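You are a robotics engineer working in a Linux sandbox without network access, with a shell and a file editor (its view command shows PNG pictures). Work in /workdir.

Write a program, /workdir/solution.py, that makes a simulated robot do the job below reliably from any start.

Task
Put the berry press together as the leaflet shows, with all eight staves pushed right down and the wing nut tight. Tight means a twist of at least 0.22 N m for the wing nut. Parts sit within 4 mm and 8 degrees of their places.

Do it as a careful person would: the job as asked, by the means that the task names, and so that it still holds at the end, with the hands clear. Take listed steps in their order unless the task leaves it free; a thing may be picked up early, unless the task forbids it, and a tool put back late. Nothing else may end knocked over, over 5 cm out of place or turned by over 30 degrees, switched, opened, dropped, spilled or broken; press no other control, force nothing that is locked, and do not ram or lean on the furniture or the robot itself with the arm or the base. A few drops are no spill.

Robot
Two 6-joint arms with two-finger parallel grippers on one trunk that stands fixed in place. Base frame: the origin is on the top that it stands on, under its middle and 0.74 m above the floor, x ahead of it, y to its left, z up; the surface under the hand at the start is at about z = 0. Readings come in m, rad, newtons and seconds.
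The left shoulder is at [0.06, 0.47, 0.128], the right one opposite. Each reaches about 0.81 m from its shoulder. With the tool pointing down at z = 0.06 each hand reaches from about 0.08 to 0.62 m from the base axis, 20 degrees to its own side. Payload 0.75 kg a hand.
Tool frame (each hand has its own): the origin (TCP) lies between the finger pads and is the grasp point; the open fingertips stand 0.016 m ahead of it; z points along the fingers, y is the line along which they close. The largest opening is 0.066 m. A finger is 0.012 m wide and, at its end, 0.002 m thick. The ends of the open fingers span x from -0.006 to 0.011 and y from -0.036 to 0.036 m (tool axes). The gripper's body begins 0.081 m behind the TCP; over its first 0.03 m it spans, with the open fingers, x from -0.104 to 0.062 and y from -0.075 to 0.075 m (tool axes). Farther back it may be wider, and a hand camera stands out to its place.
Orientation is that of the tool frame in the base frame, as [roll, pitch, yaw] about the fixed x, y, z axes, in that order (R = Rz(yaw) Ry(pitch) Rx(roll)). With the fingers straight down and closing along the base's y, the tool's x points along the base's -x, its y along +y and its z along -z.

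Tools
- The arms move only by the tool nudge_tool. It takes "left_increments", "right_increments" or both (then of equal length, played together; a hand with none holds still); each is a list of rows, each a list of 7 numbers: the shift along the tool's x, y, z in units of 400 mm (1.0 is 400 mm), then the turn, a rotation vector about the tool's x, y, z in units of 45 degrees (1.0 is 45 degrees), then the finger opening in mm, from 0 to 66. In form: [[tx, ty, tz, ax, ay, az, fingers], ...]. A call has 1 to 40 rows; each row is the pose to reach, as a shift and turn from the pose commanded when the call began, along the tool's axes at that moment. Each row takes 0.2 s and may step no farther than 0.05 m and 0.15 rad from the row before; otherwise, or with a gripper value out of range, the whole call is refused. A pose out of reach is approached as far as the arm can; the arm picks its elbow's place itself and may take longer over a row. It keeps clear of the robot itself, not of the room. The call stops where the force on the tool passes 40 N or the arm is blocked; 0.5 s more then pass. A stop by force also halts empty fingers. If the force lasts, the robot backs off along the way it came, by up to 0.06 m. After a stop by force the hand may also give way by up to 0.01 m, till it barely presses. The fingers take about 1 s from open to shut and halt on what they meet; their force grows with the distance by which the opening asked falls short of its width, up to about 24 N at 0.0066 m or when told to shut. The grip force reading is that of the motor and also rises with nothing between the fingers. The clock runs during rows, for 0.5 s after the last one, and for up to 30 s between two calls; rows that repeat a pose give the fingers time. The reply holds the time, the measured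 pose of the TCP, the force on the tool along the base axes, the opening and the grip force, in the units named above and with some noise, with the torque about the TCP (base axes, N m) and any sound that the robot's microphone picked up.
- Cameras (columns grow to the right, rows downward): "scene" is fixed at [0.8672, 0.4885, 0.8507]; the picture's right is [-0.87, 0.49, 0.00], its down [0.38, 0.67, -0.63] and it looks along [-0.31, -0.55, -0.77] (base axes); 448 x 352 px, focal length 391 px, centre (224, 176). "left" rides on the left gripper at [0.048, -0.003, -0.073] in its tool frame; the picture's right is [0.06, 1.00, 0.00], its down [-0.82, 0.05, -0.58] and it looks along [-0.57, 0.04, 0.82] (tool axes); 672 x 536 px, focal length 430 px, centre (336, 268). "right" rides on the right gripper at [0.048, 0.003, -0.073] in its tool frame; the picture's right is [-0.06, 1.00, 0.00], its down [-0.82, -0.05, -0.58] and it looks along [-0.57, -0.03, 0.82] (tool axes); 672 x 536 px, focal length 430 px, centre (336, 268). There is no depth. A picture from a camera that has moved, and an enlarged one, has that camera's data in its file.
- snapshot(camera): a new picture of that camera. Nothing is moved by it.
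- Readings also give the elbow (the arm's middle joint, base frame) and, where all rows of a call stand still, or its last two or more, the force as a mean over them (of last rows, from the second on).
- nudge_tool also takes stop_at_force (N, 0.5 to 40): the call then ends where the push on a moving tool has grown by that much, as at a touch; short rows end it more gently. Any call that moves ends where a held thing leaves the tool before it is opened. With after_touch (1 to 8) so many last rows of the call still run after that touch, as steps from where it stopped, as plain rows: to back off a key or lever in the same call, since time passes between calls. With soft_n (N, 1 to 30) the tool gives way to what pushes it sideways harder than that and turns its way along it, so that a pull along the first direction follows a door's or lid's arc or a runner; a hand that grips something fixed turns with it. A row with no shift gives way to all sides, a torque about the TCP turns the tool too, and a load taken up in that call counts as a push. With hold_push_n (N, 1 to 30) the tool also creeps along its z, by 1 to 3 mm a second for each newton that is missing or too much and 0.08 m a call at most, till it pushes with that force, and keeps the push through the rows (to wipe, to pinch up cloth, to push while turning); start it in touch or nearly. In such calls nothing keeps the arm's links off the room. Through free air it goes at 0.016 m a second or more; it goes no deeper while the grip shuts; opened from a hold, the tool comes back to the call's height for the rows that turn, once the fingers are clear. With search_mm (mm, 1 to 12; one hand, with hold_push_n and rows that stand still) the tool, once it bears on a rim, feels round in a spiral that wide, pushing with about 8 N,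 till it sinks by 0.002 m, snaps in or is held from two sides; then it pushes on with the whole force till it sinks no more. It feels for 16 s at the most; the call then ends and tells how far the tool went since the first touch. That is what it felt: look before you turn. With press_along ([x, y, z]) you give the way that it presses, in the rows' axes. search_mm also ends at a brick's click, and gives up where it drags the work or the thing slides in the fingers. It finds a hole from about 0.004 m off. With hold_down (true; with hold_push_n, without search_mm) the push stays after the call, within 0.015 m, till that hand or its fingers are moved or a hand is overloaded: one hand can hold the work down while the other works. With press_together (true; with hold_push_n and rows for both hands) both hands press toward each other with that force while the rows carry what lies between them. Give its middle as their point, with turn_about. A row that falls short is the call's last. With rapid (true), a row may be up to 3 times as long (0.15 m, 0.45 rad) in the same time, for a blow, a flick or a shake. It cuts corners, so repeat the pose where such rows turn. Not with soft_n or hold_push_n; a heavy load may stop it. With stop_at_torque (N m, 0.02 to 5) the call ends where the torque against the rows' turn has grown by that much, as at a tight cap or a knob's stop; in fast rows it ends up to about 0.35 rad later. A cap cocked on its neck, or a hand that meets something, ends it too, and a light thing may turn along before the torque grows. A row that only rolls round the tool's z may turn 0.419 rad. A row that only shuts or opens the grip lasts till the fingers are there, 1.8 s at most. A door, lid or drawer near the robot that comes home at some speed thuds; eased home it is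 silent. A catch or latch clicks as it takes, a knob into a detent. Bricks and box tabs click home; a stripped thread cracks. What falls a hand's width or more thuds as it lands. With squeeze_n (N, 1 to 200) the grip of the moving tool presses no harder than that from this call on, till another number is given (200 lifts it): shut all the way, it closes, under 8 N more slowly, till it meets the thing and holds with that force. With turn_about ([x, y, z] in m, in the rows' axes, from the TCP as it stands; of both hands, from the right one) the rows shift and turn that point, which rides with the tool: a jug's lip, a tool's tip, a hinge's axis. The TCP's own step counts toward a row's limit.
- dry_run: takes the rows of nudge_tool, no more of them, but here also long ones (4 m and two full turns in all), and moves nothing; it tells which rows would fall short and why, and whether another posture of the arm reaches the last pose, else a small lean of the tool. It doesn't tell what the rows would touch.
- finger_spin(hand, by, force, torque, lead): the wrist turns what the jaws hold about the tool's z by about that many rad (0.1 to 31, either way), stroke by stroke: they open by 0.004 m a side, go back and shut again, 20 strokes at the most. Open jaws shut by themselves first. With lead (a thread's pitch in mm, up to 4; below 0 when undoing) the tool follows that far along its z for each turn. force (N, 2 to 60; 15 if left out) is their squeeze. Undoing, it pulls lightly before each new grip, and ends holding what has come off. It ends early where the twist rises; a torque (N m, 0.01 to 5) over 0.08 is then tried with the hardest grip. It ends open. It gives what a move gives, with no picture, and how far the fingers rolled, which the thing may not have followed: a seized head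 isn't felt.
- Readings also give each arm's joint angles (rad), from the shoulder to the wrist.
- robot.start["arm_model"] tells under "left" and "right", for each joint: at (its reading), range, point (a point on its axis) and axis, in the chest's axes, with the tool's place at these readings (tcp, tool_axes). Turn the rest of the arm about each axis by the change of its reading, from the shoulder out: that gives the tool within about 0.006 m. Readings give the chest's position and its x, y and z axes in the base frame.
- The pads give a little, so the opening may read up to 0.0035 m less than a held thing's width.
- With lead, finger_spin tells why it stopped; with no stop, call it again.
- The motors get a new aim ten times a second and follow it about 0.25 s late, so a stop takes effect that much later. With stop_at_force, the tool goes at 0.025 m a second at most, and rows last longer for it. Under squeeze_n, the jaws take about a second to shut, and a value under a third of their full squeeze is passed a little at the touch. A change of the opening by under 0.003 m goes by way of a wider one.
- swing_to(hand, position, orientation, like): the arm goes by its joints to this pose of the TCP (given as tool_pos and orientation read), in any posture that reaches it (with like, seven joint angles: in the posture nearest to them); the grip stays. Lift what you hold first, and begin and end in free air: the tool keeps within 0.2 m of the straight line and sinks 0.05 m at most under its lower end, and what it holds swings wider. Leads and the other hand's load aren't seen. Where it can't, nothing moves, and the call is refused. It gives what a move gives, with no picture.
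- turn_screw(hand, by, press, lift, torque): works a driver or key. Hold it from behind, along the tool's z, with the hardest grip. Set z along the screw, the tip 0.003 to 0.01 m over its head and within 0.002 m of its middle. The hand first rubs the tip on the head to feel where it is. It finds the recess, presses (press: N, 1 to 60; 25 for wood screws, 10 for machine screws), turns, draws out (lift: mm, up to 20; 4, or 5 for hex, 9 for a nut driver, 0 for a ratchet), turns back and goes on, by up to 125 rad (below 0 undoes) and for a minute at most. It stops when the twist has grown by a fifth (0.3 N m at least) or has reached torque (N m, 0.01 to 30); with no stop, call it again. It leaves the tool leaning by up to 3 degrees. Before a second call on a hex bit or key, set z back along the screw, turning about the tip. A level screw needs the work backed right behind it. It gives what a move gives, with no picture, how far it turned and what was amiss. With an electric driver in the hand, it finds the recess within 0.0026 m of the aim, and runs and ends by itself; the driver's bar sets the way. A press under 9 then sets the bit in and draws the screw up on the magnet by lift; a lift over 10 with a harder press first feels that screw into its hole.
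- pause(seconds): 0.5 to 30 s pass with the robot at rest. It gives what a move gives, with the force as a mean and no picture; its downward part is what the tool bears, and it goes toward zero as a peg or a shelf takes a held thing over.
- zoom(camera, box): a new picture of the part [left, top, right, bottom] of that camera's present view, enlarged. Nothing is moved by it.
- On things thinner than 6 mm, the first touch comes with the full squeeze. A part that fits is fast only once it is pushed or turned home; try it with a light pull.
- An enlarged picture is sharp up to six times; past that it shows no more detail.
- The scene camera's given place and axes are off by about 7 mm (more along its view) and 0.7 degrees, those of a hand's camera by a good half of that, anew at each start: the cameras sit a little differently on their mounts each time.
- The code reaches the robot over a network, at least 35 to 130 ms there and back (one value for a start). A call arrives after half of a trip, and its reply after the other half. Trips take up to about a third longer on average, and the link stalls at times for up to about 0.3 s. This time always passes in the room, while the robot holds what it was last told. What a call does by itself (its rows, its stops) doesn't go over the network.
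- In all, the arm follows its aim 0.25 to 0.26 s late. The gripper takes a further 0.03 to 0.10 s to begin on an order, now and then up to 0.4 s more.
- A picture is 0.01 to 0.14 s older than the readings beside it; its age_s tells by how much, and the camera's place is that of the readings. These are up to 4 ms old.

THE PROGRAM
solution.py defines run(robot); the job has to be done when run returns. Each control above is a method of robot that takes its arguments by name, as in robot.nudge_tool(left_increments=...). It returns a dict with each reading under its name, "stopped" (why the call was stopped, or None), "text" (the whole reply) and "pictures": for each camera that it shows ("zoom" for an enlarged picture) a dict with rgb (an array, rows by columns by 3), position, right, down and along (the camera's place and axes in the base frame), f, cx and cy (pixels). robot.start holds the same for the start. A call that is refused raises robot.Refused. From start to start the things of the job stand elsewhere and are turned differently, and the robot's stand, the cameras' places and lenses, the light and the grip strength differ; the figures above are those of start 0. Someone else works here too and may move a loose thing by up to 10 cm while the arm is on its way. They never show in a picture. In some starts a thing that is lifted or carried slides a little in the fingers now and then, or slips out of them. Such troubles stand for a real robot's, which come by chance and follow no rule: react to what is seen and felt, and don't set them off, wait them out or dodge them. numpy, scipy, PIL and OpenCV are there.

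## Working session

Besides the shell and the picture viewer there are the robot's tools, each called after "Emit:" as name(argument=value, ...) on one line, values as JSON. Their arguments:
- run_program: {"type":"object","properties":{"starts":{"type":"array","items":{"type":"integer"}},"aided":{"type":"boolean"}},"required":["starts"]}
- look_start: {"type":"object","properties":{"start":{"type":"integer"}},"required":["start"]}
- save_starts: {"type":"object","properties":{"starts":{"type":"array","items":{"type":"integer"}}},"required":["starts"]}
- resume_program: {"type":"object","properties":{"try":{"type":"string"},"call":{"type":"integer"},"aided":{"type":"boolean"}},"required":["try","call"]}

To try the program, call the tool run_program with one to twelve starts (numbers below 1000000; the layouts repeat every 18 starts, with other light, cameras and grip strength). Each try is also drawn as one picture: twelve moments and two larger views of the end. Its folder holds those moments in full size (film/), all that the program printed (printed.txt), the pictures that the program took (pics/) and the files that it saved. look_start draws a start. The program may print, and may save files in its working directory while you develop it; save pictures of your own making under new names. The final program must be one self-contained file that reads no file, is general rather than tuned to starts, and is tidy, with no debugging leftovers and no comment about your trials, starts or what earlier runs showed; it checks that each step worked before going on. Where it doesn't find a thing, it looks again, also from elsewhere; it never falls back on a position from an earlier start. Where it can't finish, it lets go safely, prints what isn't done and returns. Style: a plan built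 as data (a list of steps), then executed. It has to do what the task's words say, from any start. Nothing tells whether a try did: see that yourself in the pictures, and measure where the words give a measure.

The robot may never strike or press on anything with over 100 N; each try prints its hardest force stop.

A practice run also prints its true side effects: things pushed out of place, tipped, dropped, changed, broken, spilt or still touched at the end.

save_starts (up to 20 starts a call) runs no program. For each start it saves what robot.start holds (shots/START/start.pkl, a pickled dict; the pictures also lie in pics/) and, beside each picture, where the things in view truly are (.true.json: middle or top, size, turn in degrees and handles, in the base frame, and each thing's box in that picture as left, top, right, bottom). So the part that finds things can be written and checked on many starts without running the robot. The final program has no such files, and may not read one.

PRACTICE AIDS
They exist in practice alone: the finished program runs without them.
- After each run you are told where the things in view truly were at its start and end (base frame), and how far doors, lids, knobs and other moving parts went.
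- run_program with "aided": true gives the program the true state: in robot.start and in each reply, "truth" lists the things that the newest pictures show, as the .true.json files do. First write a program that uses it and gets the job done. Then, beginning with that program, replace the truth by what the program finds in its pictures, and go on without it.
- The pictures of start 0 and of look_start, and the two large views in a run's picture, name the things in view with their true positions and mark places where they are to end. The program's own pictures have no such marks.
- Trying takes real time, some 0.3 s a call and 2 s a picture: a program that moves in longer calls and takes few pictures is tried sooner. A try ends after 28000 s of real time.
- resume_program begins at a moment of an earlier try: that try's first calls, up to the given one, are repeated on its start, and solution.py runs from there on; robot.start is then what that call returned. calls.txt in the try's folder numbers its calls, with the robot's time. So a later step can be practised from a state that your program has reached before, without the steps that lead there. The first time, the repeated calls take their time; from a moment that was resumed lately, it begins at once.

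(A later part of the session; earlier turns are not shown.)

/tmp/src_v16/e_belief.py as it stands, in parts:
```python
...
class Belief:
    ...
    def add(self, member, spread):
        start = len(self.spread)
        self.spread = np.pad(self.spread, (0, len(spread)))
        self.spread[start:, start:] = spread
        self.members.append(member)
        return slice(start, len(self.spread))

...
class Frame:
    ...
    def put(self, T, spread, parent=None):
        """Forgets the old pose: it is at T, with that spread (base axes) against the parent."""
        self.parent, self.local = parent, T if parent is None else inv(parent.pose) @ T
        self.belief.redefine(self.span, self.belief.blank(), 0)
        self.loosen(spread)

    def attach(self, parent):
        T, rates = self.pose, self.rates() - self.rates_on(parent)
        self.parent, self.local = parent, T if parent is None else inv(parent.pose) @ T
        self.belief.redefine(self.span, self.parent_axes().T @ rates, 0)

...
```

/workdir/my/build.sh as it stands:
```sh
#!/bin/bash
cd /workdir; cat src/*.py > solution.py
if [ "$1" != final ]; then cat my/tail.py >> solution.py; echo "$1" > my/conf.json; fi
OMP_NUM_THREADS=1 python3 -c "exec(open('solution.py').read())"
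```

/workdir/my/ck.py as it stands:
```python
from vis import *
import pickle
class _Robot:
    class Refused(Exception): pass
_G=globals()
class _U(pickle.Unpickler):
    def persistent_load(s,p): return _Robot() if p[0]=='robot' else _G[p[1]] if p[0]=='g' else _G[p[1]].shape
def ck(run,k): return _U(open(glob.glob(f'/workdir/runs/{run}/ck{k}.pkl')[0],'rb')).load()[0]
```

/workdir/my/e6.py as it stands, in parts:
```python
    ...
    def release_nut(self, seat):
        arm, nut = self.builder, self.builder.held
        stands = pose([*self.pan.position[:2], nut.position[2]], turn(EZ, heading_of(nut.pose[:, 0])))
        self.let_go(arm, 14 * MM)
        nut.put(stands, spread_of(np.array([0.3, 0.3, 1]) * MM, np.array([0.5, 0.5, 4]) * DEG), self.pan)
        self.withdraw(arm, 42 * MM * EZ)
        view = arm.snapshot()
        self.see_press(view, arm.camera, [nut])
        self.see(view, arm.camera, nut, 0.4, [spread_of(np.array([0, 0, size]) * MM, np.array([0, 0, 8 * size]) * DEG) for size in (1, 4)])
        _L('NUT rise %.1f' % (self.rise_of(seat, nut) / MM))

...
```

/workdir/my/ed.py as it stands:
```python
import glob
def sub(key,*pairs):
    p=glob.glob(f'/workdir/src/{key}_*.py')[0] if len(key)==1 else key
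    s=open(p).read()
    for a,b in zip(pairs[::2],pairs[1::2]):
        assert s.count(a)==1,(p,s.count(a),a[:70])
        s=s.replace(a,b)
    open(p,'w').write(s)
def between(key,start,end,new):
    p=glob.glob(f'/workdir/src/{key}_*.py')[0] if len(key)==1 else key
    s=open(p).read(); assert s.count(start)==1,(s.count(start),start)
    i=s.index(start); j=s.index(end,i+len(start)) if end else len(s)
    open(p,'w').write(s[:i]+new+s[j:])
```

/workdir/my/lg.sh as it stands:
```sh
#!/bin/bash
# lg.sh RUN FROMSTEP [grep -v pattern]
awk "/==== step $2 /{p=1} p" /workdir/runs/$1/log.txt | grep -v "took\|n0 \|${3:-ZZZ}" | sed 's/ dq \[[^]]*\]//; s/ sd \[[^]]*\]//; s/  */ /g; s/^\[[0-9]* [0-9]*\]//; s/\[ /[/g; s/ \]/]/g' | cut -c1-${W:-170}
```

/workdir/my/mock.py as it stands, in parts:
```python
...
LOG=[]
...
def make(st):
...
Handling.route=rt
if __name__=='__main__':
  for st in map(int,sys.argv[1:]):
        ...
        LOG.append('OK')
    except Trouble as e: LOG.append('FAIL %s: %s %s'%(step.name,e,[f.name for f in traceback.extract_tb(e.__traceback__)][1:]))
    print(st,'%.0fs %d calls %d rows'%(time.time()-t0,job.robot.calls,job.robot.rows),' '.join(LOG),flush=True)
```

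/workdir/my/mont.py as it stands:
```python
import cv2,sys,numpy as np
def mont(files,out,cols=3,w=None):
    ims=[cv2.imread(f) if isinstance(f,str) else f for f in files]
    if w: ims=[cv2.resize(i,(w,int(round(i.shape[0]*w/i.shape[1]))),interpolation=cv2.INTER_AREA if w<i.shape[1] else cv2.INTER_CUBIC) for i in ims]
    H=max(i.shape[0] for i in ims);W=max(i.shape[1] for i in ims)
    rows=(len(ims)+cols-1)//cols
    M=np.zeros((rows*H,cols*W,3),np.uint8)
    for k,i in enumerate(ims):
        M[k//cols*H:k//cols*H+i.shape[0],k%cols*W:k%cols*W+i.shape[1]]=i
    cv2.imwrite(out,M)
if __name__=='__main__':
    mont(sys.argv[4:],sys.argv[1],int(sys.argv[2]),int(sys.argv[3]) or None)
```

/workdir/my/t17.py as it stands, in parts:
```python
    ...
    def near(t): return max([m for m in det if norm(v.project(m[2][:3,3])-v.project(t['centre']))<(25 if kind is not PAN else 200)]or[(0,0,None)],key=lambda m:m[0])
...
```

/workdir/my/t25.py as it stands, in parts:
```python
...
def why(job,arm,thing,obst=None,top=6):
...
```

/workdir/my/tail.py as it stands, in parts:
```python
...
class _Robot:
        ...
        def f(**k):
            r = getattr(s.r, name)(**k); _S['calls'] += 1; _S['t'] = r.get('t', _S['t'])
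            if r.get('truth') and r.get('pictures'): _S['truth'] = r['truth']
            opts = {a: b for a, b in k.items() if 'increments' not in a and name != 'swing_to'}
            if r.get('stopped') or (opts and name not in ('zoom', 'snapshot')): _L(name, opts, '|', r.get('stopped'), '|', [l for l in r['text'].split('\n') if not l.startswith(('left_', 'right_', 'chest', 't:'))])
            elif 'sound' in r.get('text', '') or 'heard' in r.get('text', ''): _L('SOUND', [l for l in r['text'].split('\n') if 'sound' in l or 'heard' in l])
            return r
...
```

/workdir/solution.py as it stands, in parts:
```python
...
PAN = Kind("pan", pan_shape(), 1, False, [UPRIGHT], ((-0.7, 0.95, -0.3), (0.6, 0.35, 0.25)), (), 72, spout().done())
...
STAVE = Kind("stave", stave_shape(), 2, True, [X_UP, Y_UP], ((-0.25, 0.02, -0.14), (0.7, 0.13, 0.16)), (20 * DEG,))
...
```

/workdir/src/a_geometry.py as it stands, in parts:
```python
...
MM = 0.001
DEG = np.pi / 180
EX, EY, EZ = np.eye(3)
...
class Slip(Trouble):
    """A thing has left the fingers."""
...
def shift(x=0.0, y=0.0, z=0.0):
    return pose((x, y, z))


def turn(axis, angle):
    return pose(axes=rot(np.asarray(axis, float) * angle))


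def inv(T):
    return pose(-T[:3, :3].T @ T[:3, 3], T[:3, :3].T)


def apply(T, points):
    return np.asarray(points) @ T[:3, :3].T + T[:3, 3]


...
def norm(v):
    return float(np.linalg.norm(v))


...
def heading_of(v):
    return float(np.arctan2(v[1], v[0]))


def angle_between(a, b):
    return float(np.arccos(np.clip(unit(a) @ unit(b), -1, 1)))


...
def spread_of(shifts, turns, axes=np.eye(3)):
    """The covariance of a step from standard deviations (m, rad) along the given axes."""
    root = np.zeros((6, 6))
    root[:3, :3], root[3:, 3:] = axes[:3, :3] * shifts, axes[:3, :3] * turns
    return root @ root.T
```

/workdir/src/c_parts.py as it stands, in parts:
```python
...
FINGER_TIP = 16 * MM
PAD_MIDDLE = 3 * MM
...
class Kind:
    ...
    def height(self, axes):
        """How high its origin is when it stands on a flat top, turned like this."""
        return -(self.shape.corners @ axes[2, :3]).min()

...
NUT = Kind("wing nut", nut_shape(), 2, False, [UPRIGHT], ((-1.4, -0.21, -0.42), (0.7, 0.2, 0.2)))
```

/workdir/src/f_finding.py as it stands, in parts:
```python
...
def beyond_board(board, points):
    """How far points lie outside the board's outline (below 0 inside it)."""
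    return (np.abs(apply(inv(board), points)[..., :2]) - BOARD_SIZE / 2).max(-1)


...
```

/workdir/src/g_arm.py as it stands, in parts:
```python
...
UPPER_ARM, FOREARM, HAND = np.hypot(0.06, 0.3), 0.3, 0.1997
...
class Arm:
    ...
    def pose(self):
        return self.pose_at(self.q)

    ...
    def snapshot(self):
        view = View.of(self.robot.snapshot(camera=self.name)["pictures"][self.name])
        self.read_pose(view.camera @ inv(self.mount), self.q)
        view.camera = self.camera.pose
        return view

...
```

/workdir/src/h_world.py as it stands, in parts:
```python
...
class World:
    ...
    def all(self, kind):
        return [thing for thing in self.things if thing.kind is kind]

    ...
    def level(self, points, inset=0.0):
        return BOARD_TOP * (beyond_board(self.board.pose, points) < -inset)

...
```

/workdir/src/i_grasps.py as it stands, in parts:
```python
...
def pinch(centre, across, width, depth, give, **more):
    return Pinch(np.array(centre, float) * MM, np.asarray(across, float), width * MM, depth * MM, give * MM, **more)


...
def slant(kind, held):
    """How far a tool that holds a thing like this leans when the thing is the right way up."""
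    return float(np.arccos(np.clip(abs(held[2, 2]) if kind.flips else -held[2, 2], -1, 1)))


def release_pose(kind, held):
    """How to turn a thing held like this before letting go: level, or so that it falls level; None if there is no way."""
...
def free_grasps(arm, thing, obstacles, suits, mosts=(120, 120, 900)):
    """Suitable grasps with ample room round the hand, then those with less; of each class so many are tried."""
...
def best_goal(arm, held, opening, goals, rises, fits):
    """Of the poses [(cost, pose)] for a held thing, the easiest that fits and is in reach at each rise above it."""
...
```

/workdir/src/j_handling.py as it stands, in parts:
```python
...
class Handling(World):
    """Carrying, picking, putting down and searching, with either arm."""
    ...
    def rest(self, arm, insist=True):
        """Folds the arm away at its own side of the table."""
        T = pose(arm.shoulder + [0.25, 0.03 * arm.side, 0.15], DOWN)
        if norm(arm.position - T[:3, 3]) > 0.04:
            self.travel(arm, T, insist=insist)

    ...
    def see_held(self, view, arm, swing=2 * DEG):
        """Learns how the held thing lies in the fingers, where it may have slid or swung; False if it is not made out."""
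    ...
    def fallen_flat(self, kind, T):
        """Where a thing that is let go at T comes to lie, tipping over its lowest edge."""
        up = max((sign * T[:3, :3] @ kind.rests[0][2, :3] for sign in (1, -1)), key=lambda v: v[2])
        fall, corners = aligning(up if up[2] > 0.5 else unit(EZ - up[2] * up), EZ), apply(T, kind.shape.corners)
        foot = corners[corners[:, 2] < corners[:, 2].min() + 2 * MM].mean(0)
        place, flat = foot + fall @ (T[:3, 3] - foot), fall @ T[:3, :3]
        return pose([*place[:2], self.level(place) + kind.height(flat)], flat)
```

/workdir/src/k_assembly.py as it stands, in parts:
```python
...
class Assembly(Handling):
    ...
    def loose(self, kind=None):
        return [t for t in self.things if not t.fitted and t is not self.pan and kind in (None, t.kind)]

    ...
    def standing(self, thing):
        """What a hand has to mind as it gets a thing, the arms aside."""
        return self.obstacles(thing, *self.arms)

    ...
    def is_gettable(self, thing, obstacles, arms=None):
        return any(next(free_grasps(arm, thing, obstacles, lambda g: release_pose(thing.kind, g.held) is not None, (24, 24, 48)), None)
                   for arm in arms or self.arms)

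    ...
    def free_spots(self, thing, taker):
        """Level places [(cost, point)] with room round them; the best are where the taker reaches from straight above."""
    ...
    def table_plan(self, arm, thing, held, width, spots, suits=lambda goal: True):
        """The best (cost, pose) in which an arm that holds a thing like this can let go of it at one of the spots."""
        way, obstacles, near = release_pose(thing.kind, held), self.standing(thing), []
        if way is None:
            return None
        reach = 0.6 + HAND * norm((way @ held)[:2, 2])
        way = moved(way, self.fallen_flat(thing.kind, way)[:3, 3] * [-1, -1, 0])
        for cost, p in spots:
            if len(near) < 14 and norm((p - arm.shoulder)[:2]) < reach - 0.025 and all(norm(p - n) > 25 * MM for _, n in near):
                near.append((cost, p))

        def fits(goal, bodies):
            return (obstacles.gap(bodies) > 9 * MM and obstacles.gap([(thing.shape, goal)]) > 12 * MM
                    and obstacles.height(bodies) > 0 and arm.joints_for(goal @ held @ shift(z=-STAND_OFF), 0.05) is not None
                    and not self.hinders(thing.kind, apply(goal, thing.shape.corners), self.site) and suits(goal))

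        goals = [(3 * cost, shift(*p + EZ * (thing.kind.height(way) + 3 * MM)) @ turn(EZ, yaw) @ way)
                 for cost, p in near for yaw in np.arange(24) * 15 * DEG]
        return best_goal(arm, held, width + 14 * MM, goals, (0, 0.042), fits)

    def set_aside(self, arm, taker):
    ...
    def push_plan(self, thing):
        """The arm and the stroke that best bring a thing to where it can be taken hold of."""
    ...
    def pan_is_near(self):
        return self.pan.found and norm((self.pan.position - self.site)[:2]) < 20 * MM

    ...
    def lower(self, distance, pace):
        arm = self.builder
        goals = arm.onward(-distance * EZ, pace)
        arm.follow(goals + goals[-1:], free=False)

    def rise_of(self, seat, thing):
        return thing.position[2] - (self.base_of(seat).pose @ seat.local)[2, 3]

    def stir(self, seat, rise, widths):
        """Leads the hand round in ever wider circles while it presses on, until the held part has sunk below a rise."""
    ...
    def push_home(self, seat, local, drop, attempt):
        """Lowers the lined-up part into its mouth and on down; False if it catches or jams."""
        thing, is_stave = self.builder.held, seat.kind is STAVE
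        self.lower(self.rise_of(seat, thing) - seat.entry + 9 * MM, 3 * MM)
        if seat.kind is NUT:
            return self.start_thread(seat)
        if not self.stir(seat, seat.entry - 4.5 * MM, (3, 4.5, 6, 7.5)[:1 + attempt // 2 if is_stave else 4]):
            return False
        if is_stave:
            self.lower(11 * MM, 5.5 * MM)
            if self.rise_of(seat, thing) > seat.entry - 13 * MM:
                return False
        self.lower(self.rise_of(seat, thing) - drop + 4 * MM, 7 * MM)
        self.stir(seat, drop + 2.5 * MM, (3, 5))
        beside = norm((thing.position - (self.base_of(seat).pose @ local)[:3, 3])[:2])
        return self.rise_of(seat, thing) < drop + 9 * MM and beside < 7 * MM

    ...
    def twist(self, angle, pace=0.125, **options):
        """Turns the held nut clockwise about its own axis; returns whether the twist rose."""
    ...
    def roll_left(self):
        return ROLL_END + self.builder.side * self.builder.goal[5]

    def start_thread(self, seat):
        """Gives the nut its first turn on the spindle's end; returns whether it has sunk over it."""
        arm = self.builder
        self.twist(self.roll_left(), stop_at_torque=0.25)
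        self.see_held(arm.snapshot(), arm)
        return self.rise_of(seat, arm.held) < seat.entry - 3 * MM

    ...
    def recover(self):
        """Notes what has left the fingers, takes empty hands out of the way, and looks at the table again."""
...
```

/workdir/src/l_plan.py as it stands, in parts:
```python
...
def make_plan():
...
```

```bash
cd /workdir/my; cat > mc.py <<'E'
import mock
from mock import *
def place_ok(job,thing,T,margin):
    ob=job.standing(thing); loc=apply(inv(job.board.pose),T[:3,3])
    if abs(loc[1])+thing.shape.radius*.5>.56 or loc[0]>.17: return False
    e=beyond_board(job.board.pose,T[:3,3])
    if -.5*thing.shape.radius<e<thing.shape.radius+.003 and not(thing.kind is PAN): return False
    if thing.kind is PAN and e>-.06: return False
    pts=apply(T,thing.shape.skin)
    return KDTree(ob.points[:,:2]).query(pts[:,:2])[0].min()>margin and min(norm((T[:3,3]-a.shoulder)[:2]) for a in job.arms)<.74
def displace(job,thing,rng,drop):
    for _ in range(200):
        d=rng.uniform(0,.07) if drop else rng.uniform(.05,.1); a=rng.uniform(0,7)
        R=turn(EZ,rng.uniform(0,7))@thing.kind.rests[rng.integers(len(thing.kind.rests))] if drop else turn(EZ,rng.uniform(-.6,.6))@job.fallen_flat(thing.kind,thing.pose)
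        p=thing.position+[d*np.cos(a),d*np.sin(a),0]
        T=pose([*p[:2],job.level(p)+thing.kind.height(R)],R) if thing.kind is not PAN else pose(p,turn(EZ,rng.uniform(-.6,.6))@thing.pose)
        if place_ok(job,thing,T,.003 if drop else .012):
            LOG.append('<%s %s %s up%.0f>'%('DROP' if drop else 'MOVE',thing.kind.name.split()[-1],T[:2,3].round(2),T[2,2])); thing.put(T,spread_of(1*MM,2*DEG)); thing.found=True; return True
    return False
EV={}
_sight=Handling.sight
def sight(w,arm,thing,*a):
    if EV.get('move') is thing and not thing.left_at:
        EV['move']=None
        if displace(w,thing,EV['rng'],False): return False
    return True
Handling.sight=sight
_pk=Handling.pick
def pk2(w,arm,thing,g):
    _pk(w,arm,thing,g)
    if EV.get('drop') is thing:
        EV['drop']=None; arm.held=None; thing.attach(None); arm.opening=arm.width=.012
        if not displace(w,thing,EV['rng'],True): thing.put(w.fallen_flat(thing.kind,thing.pose),spread_of(1*MM,2*DEG))
        raise Slip('slip')
Handling.pick=pk2
Handling.take_stock=lambda w:None
Handling.route=mock._route
def one(st,seed):
    LOG.clear(); t0=time.time(); job=make(st); rng=np.random.default_rng(1000*seed+st)
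    others=[t for t in job.things if t.kind is not STAVE]+job.all(STAVE)[seed%8:][:1]
    EV.update(rng=rng,move=others[rng.integers(len(others))],drop=others[1+rng.integers(len(others)-1)] if others[0].kind is PAN else None)
    staves=[t.position for t in job.all(STAVE)]
    job.helper,job.builder=sorted(job.arms,key=lambda arm:norm(arm.shoulder-np.mean(staves,0)))
    try:
        for a in job.arms: job.rest(a)
        for k,step in enumerate(make_plan()[1:-2]):
            errs=[]
            for n in range(6):
                try:
                    step.do(job,*step.arguments)
                    if step.arguments or job.pan_is_near(): break
                except Trouble as e:
                    errs.append(str(e)); LOG.append('[%s]'%e)
                    if n==5 or errs.count(str(e))==3:
                        mock._P(open(f'/tmp/mc_{st}_{seed}.pkl','wb')).dump((job,k+1)); raise
                    job.recover()
        LOG.append('OK')
    except Trouble as e: LOG.append('FAIL %s: %s %s'%(step.name,e,[f.name for f in traceback.extract_tb(e.__traceback__)][1:]))
    except Exception: LOG.append('CRASH '+traceback.format_exc()[-600:])
    print(st,seed,'%.0fs'%(time.time()-t0),' '.join(LOG),flush=True)
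if __name__=='__main__':
    for a in sys.argv[1:]:
        st,seed=a.split(':')
        for s in (range(18) if st=='a' else [int(st)]): one(s,int(seed))
E
cat >> mock.py <<'E'
import vis
class _P(pickle.Pickler):
    def persistent_id(s,o):
        if isinstance(o,Mock): return ('robot',)
        if isinstance(o,(Kind,Shape)):
            for n,v in vars(vis).items():
                if v is o: return ('g',n)
                if isinstance(v,Kind) and v.shape is o: return ('shape',n)
        if isinstance(o,type) and vars(vis).get(o.__name__) is o: return ('g',o.__name__)
E
OMP_NUM_THREADS=1 timeout 500 python3 mc.py 6:0 10:0 2>&1 | cut -c1-900
```

```text
6 0 116s R:cage(t0 s0) ->0.61,-0.54 R:plate(t4 s8) ->0.43,-0.53 R:cage(t0 s0) R:tube(t0 s0) R:plate(t0 s0) R:block(t7 s8) <MOVE block [ 0.57 -0.24] up1> [the pressing block is not where it was] R:block(t0 s0) R:block(t56 s56) <DROP block [ 0.64 -0.1 ] up0> [slip] R:block(t45 s90) ->0.42,-0.16 R:block(t0 s0) R:collar(t15 s15) L:nut(t38 s38) ->0.40,-0.14 R:nut(t0 s0) OK
10 0 71s R:cage(t0 s0) ->0.48,-0.54 R:cage(t0 s0) <DROP stave [0.49 0.1 ] up0> [slip] R:tube(t0 s0) R:plate(t0 s0) R:block(t15 s0) R:block(t7 s7) R:collar(t22 s23) <MOVE collar [ 0.61 -0.18] up1> [the thrust collar is not where it was] R:collar(t15 s15) L:nut(t15 s15) ->0.38,-0.03 R:nut(t15 s15) ->0.54,-0.34 R:nut(t0 s0) OK
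```

```bash
cd /workdir/my; (OMP_NUM_THREADS=1 nohup nice python3 mc.py a:1 a:2 a:3 > mc1.txt 2>&1 &) ; cd ..; cat runs/021_start25/printed.txt; W=130 my/lg.sh 021_start25 16 'see#\|search\|rows at' | head -70
```

```text
fit the wing nut: the wing nut cannot be taken the right way
fit the wing nut: the wing nut cannot be taken the right way
calls 617 sim 1829 s real 3685 s cpu 736 s
 ==== step 16 fit the wing nut
 is_seated wing nut
 relay wing nut right
 push wing nut
 relay wing nut right
 push wing nut
 relay wing nut right
 push wing nut
 relay wing nut right
 push wing nut
 relay wing nut right
 push wing nut
 PRINT fit the wing nut: the wing nut cannot be taken the right way
 recover
 is_seated wing nut
 relay wing nut right
 push wing nut
 relay wing nut right
 push wing nut
 relay wing nut right
 push wing nut
 relay wing nut right
 push wing nut
 relay wing nut right
 push wing nut
 PRINT fit the wing nut: the wing nut cannot be taken the right way
 recover
 is_seated wing nut
 relay wing nut right
 push wing nut
 relay wing nut right
 push wing nut
 relay wing nut right
 push wing nut
 relay wing nut right
 pick right wing nut 
 shut_on right wing nut 
 put_down right 
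 let_go right 
 pick right wing nut 
 shut_on right wing nut 
 line_up wing nut 
 nudge_tool {'stop_at_torque': 0.25} | None | ["right joints allow a turn about the tool's z of: [2.967, -2.967]"]
 nudge_tool {'stop_at_torque': 0.25} | None | ["right joints allow a turn about the tool's z of: [0.349, -5.585]"]
 nudge_tool {'stop_at_torque': 0.25} | None | ["right joints allow a turn about the tool's z of: [0.175, -5.76]"]
 TWIST 5.59 q5 2.785 lag 0.014 [8.5 4.3 3.8 -0.3 0.21 0.03] z 201.2
 THREAD True rise 9.3
 PUSH wing nut 0 True rise 9.3
 let_go right pan
 is_seated wing nut
 SEAT wing nut beside 0.2 above 9.0 tilt 0.4 turned 59.3
 ==== step 17 tighten the wing nut
 grip_nut wing nut
 shut_on right wing nut 
 nudge_tool {'stop_at_torque': 0.2} | None | ["right joints allow a turn about the tool's z of: [1.222, -4.712]"]
 nudge_tool {'stop_at_torque': 0.2} | None | ["right joints allow a turn about the tool's z of: [0.175, -5.76]"]
 TWIST 3.81 q5 2.790 lag 0.005 [13.3 7.5 2. 0.04 0.14 0.03] z 203.0
 NUT rise 8.2 twist 0.00
 grip_nut wing nut
 shut_on right wing nut 
 nudge_tool {'stop_at_torque': 0.2} | None | ["right joints allow a turn about the tool's z of: [2.967, -2.967]"]
 nudge_tool {'stop_at_torque': 0.2} | None | ["right joints allow a turn about the tool's z of: [0.349, -5.585]"]
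 nudge_tool {'stop_at_torque': 0.2} | None | ["right joints allow a turn about the tool's z of: [0.175, -5.76]"]
 TWIST 5.50 q5 2.792 lag 0.003 [6.9 2.9 1.3 0.06 0.03 0.08] z 202.9
 NUT rise 6.7 twist 0.00
 grip_nut wing nut
 shut_on right wing nut 
 nudge_tool {'stop_at_torque': 0.2} | None | ["right joints allow a turn about the tool's z of: [1.396, -4.538]"]
 nudge_tool {'stop_at_torque': 0.2} | None | ["right joints allow a turn about the tool's z of: [0.175, -5.76]"]
 TWIST 3.98 q5 2.790 lag 0.002 [9.4 4.7 1.8 0.01 0.12 0.08] z 201.1
```

```bash
cd /workdir; W=130 my/lg.sh 021_start35 16 'search' | head -75 | tail -52; grep -h "SEAT stave" runs/021_start33/log.txt | cut -c1-100
```

```text
 l 25 rows at [310. 501. 278.] err [0. 0.6 -0.6] 0.2° w40.3
 pick right wing nut 
 r 28 rows at [393. -11. 85.] err [2.5 -0.5 -2.9] 0.3° w44.0
 see#333 r>nut 0.76 n201 [-1.8 -0.4 0.5] [0.3 -0.1 2.4]
 r 9 rows at [387. -10. 32.] err [-1.6 0.3 -0.6] 0.3° w44.0
 shut_on right wing nut 
 r 5 rows at [386. -11. 72.] err [-1.7 -0. -5.9] 0.8° w25.3
 r 24 rows at [426. -193. 212.] err [-0.5 -0.2 -4.2] 0.4° w25.3
 line_up wing nut 
 see#334 r>nut 0.51 n253 [0.3 -0. 0.4] [-0.2 0.1 -0.3]
 see#335 r>nut 0.51 n253 [0.3 -0. 0.4] [-0.2 0.1 -0.3]
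 see#336 r>pan+14 0.61 n889 [-0.7 0.3 0.1] [0. -0. 0.]
 see#337 r>pan+14 0.61 n889 [-0.7 0.3 0.1] [0. -0. 0.]
 see#338 r>pan 0.43 n87 [-0.2 -0. 0.9] [0. 0. -0.2]
 see#339 r>cage+8 0.54 n468 [-0.2 0.4 -0.3] [-0. -0. 0.1]
 see#340 r>block 0.81 n155 [-0.6 -0.1 -0.2] [-0.1 -0.4 0.1]
 see#341 r>collar 0.62 n80 [0.1 0. -0.] [0.1 0.1 0.]
 r 10 rows at [427. -192. 209.] err [1.1 0.4 -0.7] 0.2° w25.3
 r 10 rows at [424. -194. 210.] err [-1.2 -1. 0.9] 0.2° w25.3
 r 7 rows at [424. -191. 203.] err [-1.2 1.4 10.] 1.4° w25.3
 nudge_tool {'stop_at_torque': 0.25} | None | ["right joints allow a turn about the tool's z of: [2.967, -2.967]"]
 nudge_tool {'stop_at_torque': 0.25} | None | ["right joints allow a turn about the tool's z of: [0.349, -5.585]"]
 nudge_tool {'stop_at_torque': 0.25} | None | ["right joints allow a turn about the tool's z of: [0.175, -5.76]"]
 r 46 rows at [427. -195. 194.] err [0.2 -1. 0.9] 0.6° w23.5
 TWIST 5.60 q5 2.794 lag -0.003 [9.5 5.8 1.4 0.09 -0.02 0.05] z 194.3
 see#342 r>nut 0.08 n244 [-0. -0. -0.] [-0. -0. 0.1]
 see#343 r>nut 0.16 n251 [-1.5 -2.2 0.9] [0.9 -0.6 -0.1]
 see#344 r>nut 0.37 n206 [3.6 7.2 2.9] [-12.9 8.9 -0.9]
 THREAD True rise 9.0
 PUSH wing nut 0 True rise 9.0
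 let_go right pan
 SOUND ['heard: thud']
 r 5 rows at [425. -193. 238.] err [-2. 0.8 -0.6] 0.3° w39.7
 is_seated wing nut
 see#345 r>pan+14 0.52 n1134 [-0.5 0.3 0.2] [-0. 0. 0.1]
 see#346 r>pan+14 0.53 n1131 [-0.6 0.3 0.2] [-0. -0. 0.4]
 see#347 r>pan 0.52 n47 [-0.2 0.2 0.4] [0. 0. -0.]
 see#348 r>cage+8 0.62 n709 [-0.3 0.2 0.2] [-0. -0. 0.1]
 see#349 r>block 0.51 n123 [-0.7 -0.8 0.2] [-0.1 0. -0.1]
 see#350 r>collar 0.79 n63 [0.8 -0.5 0.8] [0. 0.3 0.1]
 see#351 r>nut 0.30 n159 [1.3 -1.8 1.1] [0.4 0.2 -2.7]
 see#352 r>nut 0.37 n158 [1.6 -1.4 2.9] [0.6 0.7 -3.1]
 see#353 r>nut 0.36 n158 [1.8 -1.1 4.] [2.1 0.7 -0.4]
 see#354 r>nut 0.37 n158 [1.7 -1.3 3.9] [0.5 0.4 0.7]
 inspect right 
 r 29 rows at [356. -243. 387.] err [-3.2 1.2 1.6] 0.5° w39.7
 see#355 r>cage+8 0.69 n699 [0.2 0.9 0.1] [0.1 0. 0.1]
 see#356 r>pan+14 0.63 n1321 [0.3 0. -0.8] [0. -0. -0.]
 see#357 r>pan+14 0.63 n1320 [0.3 -0.1 -0.8] [0. -0. -0.]
 see#358 r>pan 0.71 n98 [0.3 -0.3 0.] [-0. -0. -0.]
 see#359 r>cage+8 0.68 n690 [-0. 0.2 -0.2] [-0. 0. 0.]
 see#360 r>block 0.56 n178 [-0. -0.3 -0.6] [0.1 -0.2 -0.2]
[98 237] SEAT stave beside 0.8 above 0.2 tilt 0.3 turned 0.4
[124 294] SEAT stave beside 0.6 above -0.2 tilt 1.4 turned 1.4
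[152 352] SEAT stave beside 0.7 above -0.3 tilt 1.4 turned 1.5
[181 412] SEAT stave beside 1.0 above -0.4 tilt 2.0 turned 2.0
[205 464] SEAT stave beside 0.4 above -0.2 tilt 0.4 turned 0.4
[229 518] SEAT stave beside 0.4 above -0.4 tilt 1.4 turned 1.5
[256 584] SEAT stave beside 0.5 above -1.4 tilt 1.5 turned 1.5
[283 654] SEAT stave beside 1.1 above -0.1 tilt 1.4 turned 1.4
```

```bash
cd /workdir; for r in runs/021* runs/019*; do grep -B9 -m1 "THREAD" $r/log.txt | grep -v "nudge_tool\|took" | sed 's/ dq \[[^]]*\]//; s/ sd \[[^]]*\]//; s/  */ /g; s/^\[[0-9]* [0-9]*\]//; s/\[ /[/g; s/ \]/]/g' | cut -c1-100| tail -6; echo; done | head -70; W=130 my/lg.sh 021_start25 16 'search' | head -60
```

```text
 r 6 rows at [453. -250. 200.] err [-0.7 0.1 3.8] 0.6° w25.3
 r 46 rows at [454. -251. 201.] err [-0.6 0. 4.7] 1.0° w24.9
 TWIST 5.59 q5 2.785 lag 0.014 [8.5 4.3 3.8 -0.3 0.21 0.03] z 201.2
 see#402 r>nut 0.24 n214 [0.4 0.3 0.] [-0.1 0.2 -0.1]
 see#403 r>nut 0.42 n220 [0.1 0.1 -2.3] [-0.1 0.4 -0.2]
 THREAD True rise 9.3


 r 7 rows at [477. -262. 201.] err [0.1 -1. 4.8] 0.7° w25.2
 r 46 rows at [477. -262. 199.] err [-0. -0.8 3.3] 0.8° w25.2
 TWIST 5.60 q5 2.787 lag 0.012 [6.2 2.4 -2.9 -0.18 -0.09 0.06] z 199.0
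 see#368 r>nut 0.57 n229 [0.2 0.1 0.2] [0.1 0.2 0.2]
 see#369 r>nut 0.63 n228 [0.2 0.2 0.2] [-0.1 0.3 1.1]
 THREAD True rise 9.0


 r 7 rows at [462. -238. 199.] err [-0.5 -0.2 4.6] 0.5° w25.0
 r 46 rows at [463. -239. 197.] err [-0.5 0.1 2.6] 0.4° w25.0
 TWIST 5.60 q5 2.791 lag 0.006 [7.2 3.7 -0.9 -0.07 0.25 0.04] z 196.8
 see#347 r>nut 0.54 n258 [0.1 0. 0.3] [-0.1 0.2 0.2]
 see#348 r>nut 0.55 n257 [0.1 -0. 0.4] [-0.2 0.4 0.3]
 THREAD True rise 8.9

 r 6 rows at [440. -216. 200.] err [0. -0.2 3.4] 0.3° w25.4
 r 46 rows at [441. -218. 198.] err [0.1 -0.5 1.6] 0.6° w24.8
 TWIST 5.61 q5 2.786 lag 0.009 [2.3 1.4 -8.2 0.05 -0.41 0.06] z 197.9
 see#359 r>nut 0.39 n225 [0.1 0.2 -0.2] [-0.2 0. -0.]
 see#360 r>nut 0.39 n225 [0.1 0.2 -0.2] [-0.2 -0. -0.]
 THREAD True rise 9.4

 r 46 rows at [427. -195. 194.] err [0.2 -1. 0.9] 0.6° w23.5
 TWIST 5.60 q5 2.794 lag -0.003 [9.5 5.8 1.4 0.09 -0.02 0.05] z 194.3
 see#342 r>nut 0.08 n244 [-0. -0. -0.] [-0. -0. 0.1]
 see#343 r>nut 0.16 n251 [-1.5 -2.2 0.9] [0.9 -0.6 -0.1]
 see#344 r>nut 0.37 n206 [3.6 7.2 2.9] [-12.9 8.9 -0.9]
 THREAD True rise 9.0


 r 7 rows at [446. -224. 200.] err [-0.6 0.4 4.5] 0.8° w25.3
 r 46 rows at [448. -226. 198.] err [-0.5 0.3 2.7] 0.9° w25.3
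 TWIST 5.60 q5 2.787 lag 0.008 [13.3 7.4 3.9 -0.16 0.14 0.09] z 198.0
 see#342 r>nut 0.47 n233 [-0. 0. 0.1] [-0.3 0.1 0.6]
 see#343 r>nut 0.52 n231 [0. 0.1 0.2] [-0.8 0.4 0.9]
 THREAD True rise 8.9

 r 7 rows at [458. -215. 202.] err [-0. -0.3 1.9] 0.3° w25.2
 r 46 rows at [459. -217. 198.] err [-0.2 -0.6 -2.1] 0.4° w25.2
 TWIST 5.60 q5 2.792 lag 0.007 [10.4 4.1 -0.3 -0.06 0.32 0.07] z 197.9
 see#338 r>nut 0.59 n224 [0. 0.1 0.] [0.4 -0.2 0.2]
 see#339 r>nut 0.61 n226 [0. 0.1 0.1] [0.7 -0.5 0.5]
 THREAD True rise 9.3

 r 6 rows at [428. -221. 199.] err [0.3 0.4 3.9] 0.3° w25.4
 r 46 rows at [428. -222. 197.] err [0.2 -0.2 2.3] 0.5° w25.3
 TWIST 5.58 q5 2.800 lag -0.007 [10.1 6.7 0.6 -0.35 0.05 0.07] z 197.2
 see#406 r>nut 0.46 n233 [0.1 0.1 -0.1] [-0. 0. -0.1]
 see#407 r>nut 0.48 n263 [-0.1 0.1 -0.3] [0.6 -1.1 0.7]
 THREAD True rise 8.9

 r 46 rows at [458. -230. 202.] err [0. -0.5 1.] 0.4° w25.2
 TWIST 5.61 q5 2.791 lag 0.008 [8.8 4.8 -4.9 -0.11 -0.18 0.1] z 202.2
 see#450 r>nut 0.19 n235 [-0.3 -0.5 0.3] [0.1 -0.1 0.]
 see#451 r>nut 0.24 n235 [-0.4 -0.7 0.6] [-0.1 0.1 0.]
 see#452 r>nut 0.43 n241 [-0.4 -0.6 0.7] [0.1 0.1 5.5]
 THREAD True rise 9.2



 r 46 rows at [383. -226. 196.] err [-0.4 -0.9 1.1] 0.5° w23.4
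 TWIST 5.60 q5 2.787 lag 0.006 [6.9 4.5 2.6 -0.04 0.17 0.03] z 195.7
 ==== step 16 fit the wing nut
 is_seated wing nut
 relay wing nut right
 push wing nut
 r 18 rows at [309. -499. 280.] err [-1. 0.6 2.1] 0.5° w41.2
 l 19 rows at [585. 280. 95.] err [-1.1 -1.2 -3.3] 0.3° w30.2
 see#342 l>nut 0.78 n246 [1.1 -0.1 0.4] [-0.2 -0.2 -0.3]
 l 10 rows at [600. 283. 61.] err [0.3 0. 1.1] 0.3° w0.0
 l 38 rows at [640. 315. 39.] err [-0.5 -11.9 3.5] 1.0° w0.0
 l 7 rows at [626. 326. 92.] err [-0.6 0.2 -5.9] 0.8° w0.0
 see#343 l>nut 0.67 n269 [15.3 3.1 0.6] [0.3 -1. -19.]
 relay wing nut right
 push wing nut
 l 10 rows at [624. 313. 98.] err [-0.6 -0.1 0.1] 0.2° w29.8
 see#344 l>nut 0.74 n253 [0.2 0.2 0.3] [0.1 0.1 0.1]
 l 10 rows at [637. 316. 60.] err [-0.1 0.1 -0.2] 0.2° w0.0
 l 38 rows at [617. 368. 36.] err [0.3 -7.7 1.1] 1.1° w0.0
 l 7 rows at [604. 373. 93.] err [-0.6 0.1 -5.3] 0.6° w0.0
 see#345 l>nut 0.17 n258 [13.4 9. 0.4] [-0. 0.2 0.9]
 see#346 l>nut 0.68 n269 [-0.3 -0.2 0.6] [0. -0. 0.2]
 relay wing nut right
 push wing nut
 l 10 rows at [610. 366. 97.] err [-0.1 0.4 -1.2] 0.4° w29.9
 see#347 l>nut 0.71 n269 [-0.1 -0.2 0.2] [0.1 0. -0.1]
 l 10 rows at [623. 366. 59.] err [0.1 0.3 -1.4] 0.3° w0.2
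 l 38 rows at [607. 419. 37.] err [1.8 -7.2 1.5] 0.7° w0.2
 l 7 rows at [592. 424. 94.] err [-0.3 -1.3 -3.8] 0.6° w0.2
 see#348 l>nut 0.17 n221 [0.7 9.7 0.3] [-0.1 -0. 10.4]
 see#349 l>nut 0.75 n269 [-0.3 -0.1 0.5] [0.1 0. 0.1]
 relay wing nut right
 push wing nut
 l 12 rows at [603. 404. 93.] err [0.3 -0.1 -0.2] 0.2° w29.8
 see#350 l>nut 0.75 n255 [0.5 -0.1 0.7] [0. 0. -0.1]
 l 10 rows at [624. 411. 62.] err [0.3 -0.1 1.6] 0.3° w0.0
 l 24 rows at [632. 441. 36.] err [1.2 -6.5 1.1] 0.7° w0.0
 l 7 rows at [609. 441. 89.] err [-0.1 0.2 -4.5] 0.7° w0.0
 see#351 l>nut 0.69 n229 [4.2 12.3 0.7] [0.2 0.9 -21.]
 relay wing nut right
 push wing nut
 l 19 rows at [590. 495. 86.] err [-0.5 1.1 -1.2] 0.4° w30.1
 see#352 l>nut 0.72 n225 [-0.7 -1.3 -0.5] [0.3 -0.8 -0.3]
 l 10 rows at [616. 480. 60.] err [0.3 -0.9 0.2] 0.2° w0.1
 l 38 rows at [584. 429. 33.] err [0.6 3.8 -1.2] 0.3° w0.1
 l 7 rows at [556. 437. 85.] err [-0.6 0.4 -2.8] 0.5° w0.1
 see#353 l>nut 0.32 n226 [16.8 3.3 1.1] [0.3 0.3 7.4]
 PRINT fit the wing nut: the wing nut cannot be taken the right way
 recover
 l 22 rows at [310. 500. 279.] err [-0.5 -0.3 1.4] 0.3° w30.1
 is_seated wing nut
 see#354 s>nut 0.80 n173 [0.5 -2.5 1.7] [0.4 0.2 1.1]
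 relay wing nut right
 push wing nut
 l 16 rows at [600. 444. 98.] err [-0.4 0.5 0.3] 0.2° w30.1
 see#355 l>nut 0.74 n272 [0.3 -1.4 -0.2] [0.1 0. -0.]
 l 10 rows at [614. 437. 60.] err [-0.6 -0.9 0.] 0.1° w0.0
 l 38 rows at [595. 389. 35.] err [2.7 7.9 -0.4] 0.8° w0.0
 l 7 rows at [577. 387. 92.] err [0. 2.2 -5.] 0.5° w0.0
 see#356 l>nut 0.12 n241 [3.5 -6.2 0.2] [0. 0.1 -0.8]
 see#357 s>nut 0.81 n173 [-0.2 1.1 -0.8] [0.3 -0. 0.5]
 relay wing nut right
```

```bash
cd /workdir; W=100 my/lg.sh 021_start25 16 'search\|relay\|push\| 10 rows\| 7 rows\|is_seated' | sed -n 30,75p; cd my; cat > t34.py <<'E'
from t25 import *
job=ck('021_start25',16); t=job.loose(NUT)[0]
print(t.position,heading_of(t.pose[:3,0])/DEG,job.site,beyond_board(job.board.pose,t.position),heading_of(t.position-job.helper.shoulder)/DEG,norm((t.position-job.helper.shoulder)[:2]))
why(job,job.helper,t)
t0=time.time();a,P,end=job.push_plan(t); print(a.name,t.position,end[:3,3],heading_of(end[:3,0])/DEG,angle_between(P[0][:3,2],-EZ)/DEG,heading_of(P[0][:3,2])/DEG, job.is_gettable(SimpleNamespace(kind=t.kind,shape=t.shape,pose=end),job.standing(t)),time.time()-t0)
for T in P: print(apply(T,[PAD_MIDDLE,0,FINGER_TIP]).round(3))
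E
OMP_NUM_THREADS=1 python3 t34.py; grep -n "def nut_shape" -A16 ../src/c_parts.py; cat mc1.txt
```

```text
 see#356 l>nut 0.12 n241 [3.5 -6.2 0.2] [0. 0.1 -0.8]
 see#357 s>nut 0.81 n173 [-0.2 1.1 -0.8] [0.3 -0. 0.5]
 see#358 l>nut 0.81 n253 [-0.1 -1.3 -0.2] [0.1 -0.2 0.6]
 l 38 rows at [578. 343. 37.] err [4.6 8. 1.9] 0.9° w0.2
 see#359 l>nut 0.16 n225 [12.9 -13.8 0.6] [-0.5 0.1 -1.7]
 see#360 s>nut 0.80 n178 [-0.7 3.2 -2.4] [0.4 0.4 0.7]
 see#361 l>nut 0.85 n243 [0.3 -1.6 -0.3] [0.1 -0.3 0.1]
 l 38 rows at [567. 297. 36.] err [3.9 7.9 0.5] 0.8° w0.0
 see#362 l>nut 0.13 n218 [0.7 -2.4 0.] [0.2 0. 13.]
 see#363 l>nut 0.76 n270 [0. -0. -0.1] [0.1 -0.1 0.1]
 see#364 l>nut 0.76 n270 [0.1 -0.2 -0.1] [0.1 0. -0.]
 l 38 rows at [537. 255. 36.] err [5.7 6.9 1.1] 0.9° w0.1
 see#365 l>nut 0.41 n230 [10.5 -15.1 0.2] [-0.2 -0. 3.3]
 see#366 l>nut 0.76 n268 [0. -0. -0.] [-0. 0. 0.]
 see#367 l>nut 0.81 n253 [-0.4 -0.2 0.] [-0. -0.2 -0.1]
 l 38 rows at [507. 216. 36.] err [5.3 5.8 1.] 0.8° w0.3
 see#368 l>nut 0.25 n118 [-3.1 12. -0.3] [-0. 0. 10.4]
 see#369 l>nut 0.78 n253 [-0. 0. 0.] [0. 0. -0.1]
 PRINT fit the wing nut: the wing nut cannot be taken the right way
 recover
 l 18 rows at [310. 499. 278.] err [-0.3 -1.1 0.3] 0.4° w29.9
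 see#370 s>nut 0.85 n175 [-0.6 1.7 -0.7] [0.2 0.2 -0.]
 l 18 rows at [505. 228. 97.] err [0.6 0.6 -0.5] 0.1° w29.9
 see#371 l>nut 0.82 n253 [-0.2 0. 0.1] [-0.2 -0.2 -0.]
 l 38 rows at [475. 177. 35.] err [5.7 5. -0.1] 0.9° w0.2
 see#373 l>nut 0.16 n138 [-5.2 8. -0.3] [-0.1 0.1 3.5]
 see#374 l>nut 0.76 n256 [-0.1 0. 0.] [0. 0.2 4.9]
 see#377 l>nut 0.80 n253 [-0.4 0. 0.2] [-0.2 -0.3 0.2]
 l 38 rows at [437. 143. 36.] err [6.8 4.4 0.6] 1.0° w0.0
 see#380 l>nut 0.20 n140 [-0.8 13.7 -0.4] [0.2 -0.3 8.1]
 see#381 l>nut 0.76 n272 [-0. -0. 0.] [-0.1 0.1 -0.1]
 see#382 l>cage+8 0.00 n28 [1.6 0.4 0.] [-0. 0. 0.2]
 see#383 l>pan 0.00 n20 [0.9 0.3 -0.2] [0. 0. 0.1]
 see#384 l>nut 0.76 n251 [-0.2 -0.5 0.4] [-0.2 -0.1 0.]
 l 38 rows at [392. 116. 36.] err [4.9 2.7 0.5] 0.9° w0.1
 see#385 l>cage+8 0.66 n384 [2.8 1.1 0.9] [0. -0. 0.3]
 see#386 l>pan 0.47 n148 [-0. -0.2 0.2] [0. -0. -0.]
 see#387 l>nut 0.20 n123 [-3.5 10.4 -0.6] [-0.2 0.5 14.3]
 see#388 l>nut 0.76 n269 [-0. 0. 0.1] [0. 0. -0.2]
 l 20 rows at [310. 501. 278.] err [0.2 0.5 -0.7] 0.1° w29.9
 pick right wing nut 
 r 30 rows at [403. 63. 69.] err [3.5 -0. 2.1] 0.8° w44.3
 see#389 r>nut 0.75 n230 [-2. 1.4 -0.] [-0.2 -0.1 0.2]
 r 9 rows at [374. 101. 34.] err [-0.5 -0.1 1.3] 0.3° w44.3
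 shut_on right wing nut 
 r 5 rows at [372. 100. 69.] err [-2.7 -0.9 -8.7] 1.2° w23.5
[0.614 0.31  0.023] 90.21330687483194 [ 0.4634 -0.2543  0.014 ] -0.06271936710554285 -16.109305920640466 0.5766063580212488
left 130 grasps
  2.0 own tilt 56 head -75 [0. 0. 1.] [ 0.    0.78  1.34  1.14  1.07 -1.95]
  2.0 own tilt 56 head -90 [0. 0. 1.] [-0.01  0.94  1.03  1.    1.35 -1.92]
  2.0 own tilt 52 head -75 [0. 0. 1.] [ 0.02  0.77  1.33  1.05  1.05 -1.87]
  1.9 own tilt 52 head -90 [0. 0. 1.] [ 0.01  0.92  1.03  0.94  1.33 -1.88]
  1.9 own tilt 38 head -75 [0. 0. 1.] [0.08 0.75 1.25 0.73 1.03 1.55]
  1.9 own tilt 45 head -75 [0. 0. 1.] [ 0.05  0.75  1.29  0.89  1.03 -1.73]
left [0.614 0.31  0.023] [0.5625 0.2998 0.023 ] 125.65681639919575 25.000000000000004 -85.11628883485508 True 5.208754777908325
[0.635 0.315 0.045]
[0.635 0.315 0.02 ]
[0.627 0.312 0.02 ]
[0.623 0.313 0.02 ]
[0.619 0.314 0.02 ]
[0.615 0.314 0.02 ]
[0.611 0.315 0.02 ]
[0.607 0.315 0.02 ]
[0.603 0.315 0.02 ]
[0.599 0.315 0.02 ]
[0.595 0.315 0.02 ]
[0.591 0.314 0.02 ]
[0.587 0.313 0.02 ]
[0.583 0.313 0.02 ]
[0.579 0.312 0.02 ]
[0.575 0.31  0.02 ]
[0.572 0.309 0.02 ]
105:def nut_shape():
106-    s = Shape()
107-    s.cylinder(13 * MM, -9 * MM, 9 * MM)
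108-    s.bore(6.3 * MM, -9 * MM, 9 * MM)
109-    wing = np.array([[11, -6], [26, -0.6], [28.5, 17.3], [21, 18.9], [11, 8.6]]) * MM
110-    for k in range(2):
111-        s.prism(wing, -3.25 * MM, 3.25 * MM, turn(EZ, k * np.pi) @ turn(EX, np.pi / 2))
112-    return s.done()
113-
114-
115-def press_shape():
116-    """The room that the finished press takes up, however it is turned."""
117-    s = Shape(8 * MM)
118-    for radius, low, high in ((84, 0, 88), (60, 88, 108), (40, 108, 160), (8, 160, 172)):
119-        s.solid(circle(radius * MM), low * MM, high * MM)
120-    return s.done()
121-
```

```bash
cd /workdir/my; cat > t34.py <<'E'
from t25 import *
job=ck('021_start25',16); t=job.loose(NUT)[0]; arm=job.helper
print(job.leaflet[:3,3],job.pan.position)
spots=job.free_spots(t,job.builder); print(len(spots))
G=list(itertools.islice(free_grasps(arm,t,job.standing(t),lambda g:release_pose(NUT,g.held) is not None),200)); print(len(G))
seen=set()
for g in G:
    s=round(slant(NUT,g.held)/DEG/15),g.held[2,0]>0
    if s in seen: continue
    seen.add(s)
    way=release_pose(NUT,g.held); reach=.6+HAND*norm((way@g.held)[:2,2]); near=[]
    for cost,p in spots:
        if len(near) < 14 and norm((p - arm.shoulder)[:2]) < reach - 0.025 and all(norm(p - n) > 25 * MM for _, n in near): near.append((cost,p))
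    t0=time.time();P=job.table_plan(arm,t,g.held,g.pinch.width,spots)
    print(s,slant(NUT,g.held)/DEG,P and P[1][:3,3],time.time()-t0,[tuple(p[:2].round(2).tolist()) for c,p in near[::3]])
E
OMP_NUM_THREADS=1 python3 t34.py; cat mc1.txt
```

```text
[0.2793 0.1162 0.    ] [ 0.457  -0.2496  0.0142]
1479
200
(0, np.True_) 0.0 [0.3761 0.0628 0.026 ] 0.7065017223358154 [(0.38, 0.0), (0.41, 0.05), (0.41, 0.08), (0.47, 0.08), (0.47, 0.11)]
(0, np.False_) 0.0 [0.3761 0.0628 0.026 ] 0.7110583782196045 [(0.38, 0.0), (0.41, 0.05), (0.41, 0.08), (0.47, 0.08), (0.47, 0.11)]
(1, np.False_) 7.500000000000012 [0.3759 0.0328 0.026 ] 0.4960672855377197 [(0.38, -0.03), (0.44, 0.0), (0.44, 0.03), (0.38, 0.06), (0.41, 0.08)]
(1, np.True_) 7.500000000000012 [0.3759 0.0328 0.026 ] 0.4650604724884033 [(0.38, -0.03), (0.44, 0.0), (0.44, 0.03), (0.38, 0.06), (0.41, 0.08)]
(2, np.False_) 30.000000000000004 [ 0.3757 -0.0122  0.026 ] 0.18592405319213867 [(0.41, -0.06), (0.44, -0.06), (0.47, -0.06), (0.44, -0.09), (0.47, -0.03)]
(2, np.True_) 30.000000000000004 [ 0.3756 -0.0422  0.026 ] 0.2053225040435791 [(0.41, -0.06), (0.44, -0.06), (0.47, -0.06), (0.44, -0.09), (0.47, -0.03)]
(3, np.True_) 37.99999999999999 [ 0.4055 -0.0574  0.026 ] 0.14093613624572754 [(0.41, -0.06), (0.44, -0.06), (0.47, -0.06), (0.27, -0.19), (0.5, -0.06)]
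(3, np.False_) 37.99999999999999 [ 0.3756 -0.0422  0.026 ] 0.1540231704711914 [(0.41, -0.06), (0.44, -0.06), (0.47, -0.06), (0.27, -0.19), (0.5, -0.06)]
(4, np.False_) 56.00000000000002 [ 0.4364 -0.059   0.0281] 0.1500530242919922 [(0.41, -0.06), (0.44, -0.06), (0.47, -0.06), (0.25, -0.21), (0.5, -0.06)]
```

```bash
cd /workdir/my; python3 - <<'E'
from ed import *
sub('k','''        if seat.kind is NUT:
            return self.start_thread(seat)
''','''        if seat.kind is NUT:
            return self.stir(seat, seat.entry - 2.5 * MM, (2.5, 4)) and self.start_thread(seat)
''','''        arm = self.builder
        self.twist(self.roll_left(), stop_at_torque=0.25)
        self.see_held(arm.snapshot(), arm)
        return self.rise_of(seat, arm.held) < seat.entry - 3 * MM
''','''        arm, nut = self.builder, self.builder.held
        self.twist(self.roll_left(), stop_at_torque=0.25)
        self.see_held(arm.snapshot(), arm)
        return self.rise_of(seat, nut) < seat.entry - 3 * MM and norm((nut.position - self.pan.position)[:2]) < 5 * MM
''','''        way, obstacles, near = release_pose(thing.kind, held), self.standing(thing), []
''','''        way, obstacles = release_pose(thing.kind, held), self.standing(thing)
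''','''        for cost, p in spots:
            if len(near) < 14 and norm((p - arm.shoulder)[:2]) < reach - 0.025 and all(norm(p - n) > 25 * MM for _, n in near):
                near.append((cost, p))

        def fits''','''
        def goals(spacing):
            near = []
            for cost, p in spots:
                if len(near) < 14 and norm((p - arm.shoulder)[:2]) < reach - 0.025 and all(norm(p - n) > spacing for _, n in near):
                    near.append((cost, p))
            return [(3 * cost, shift(*p + EZ * (thing.kind.height(way) + 3 * MM)) @ turn(EZ, yaw) @ way)
                    for cost, p in near for yaw in np.arange(24) * 15 * DEG]

        def fits''','''        goals = [(3 * cost, shift(*p + EZ * (thing.kind.height(way) + 3 * MM)) @ turn(EZ, yaw) @ way)
                 for cost, p in near for yaw in np.arange(24) * 15 * DEG]
        return best_goal(arm, held, width + 14 * MM, goals, (0, 0.042), fits)
''','''        plans = (best_goal(arm, held, width + 14 * MM, goals(spacing), (0, 0.042), fits) for spacing in (25 * MM, 80 * MM))
        return next(filter(None, plans), None)
''')
E
cd ..; my/build.sh '{}'; cat my/mc1.txt | cut -c1-600
```

```text
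(no output)
```

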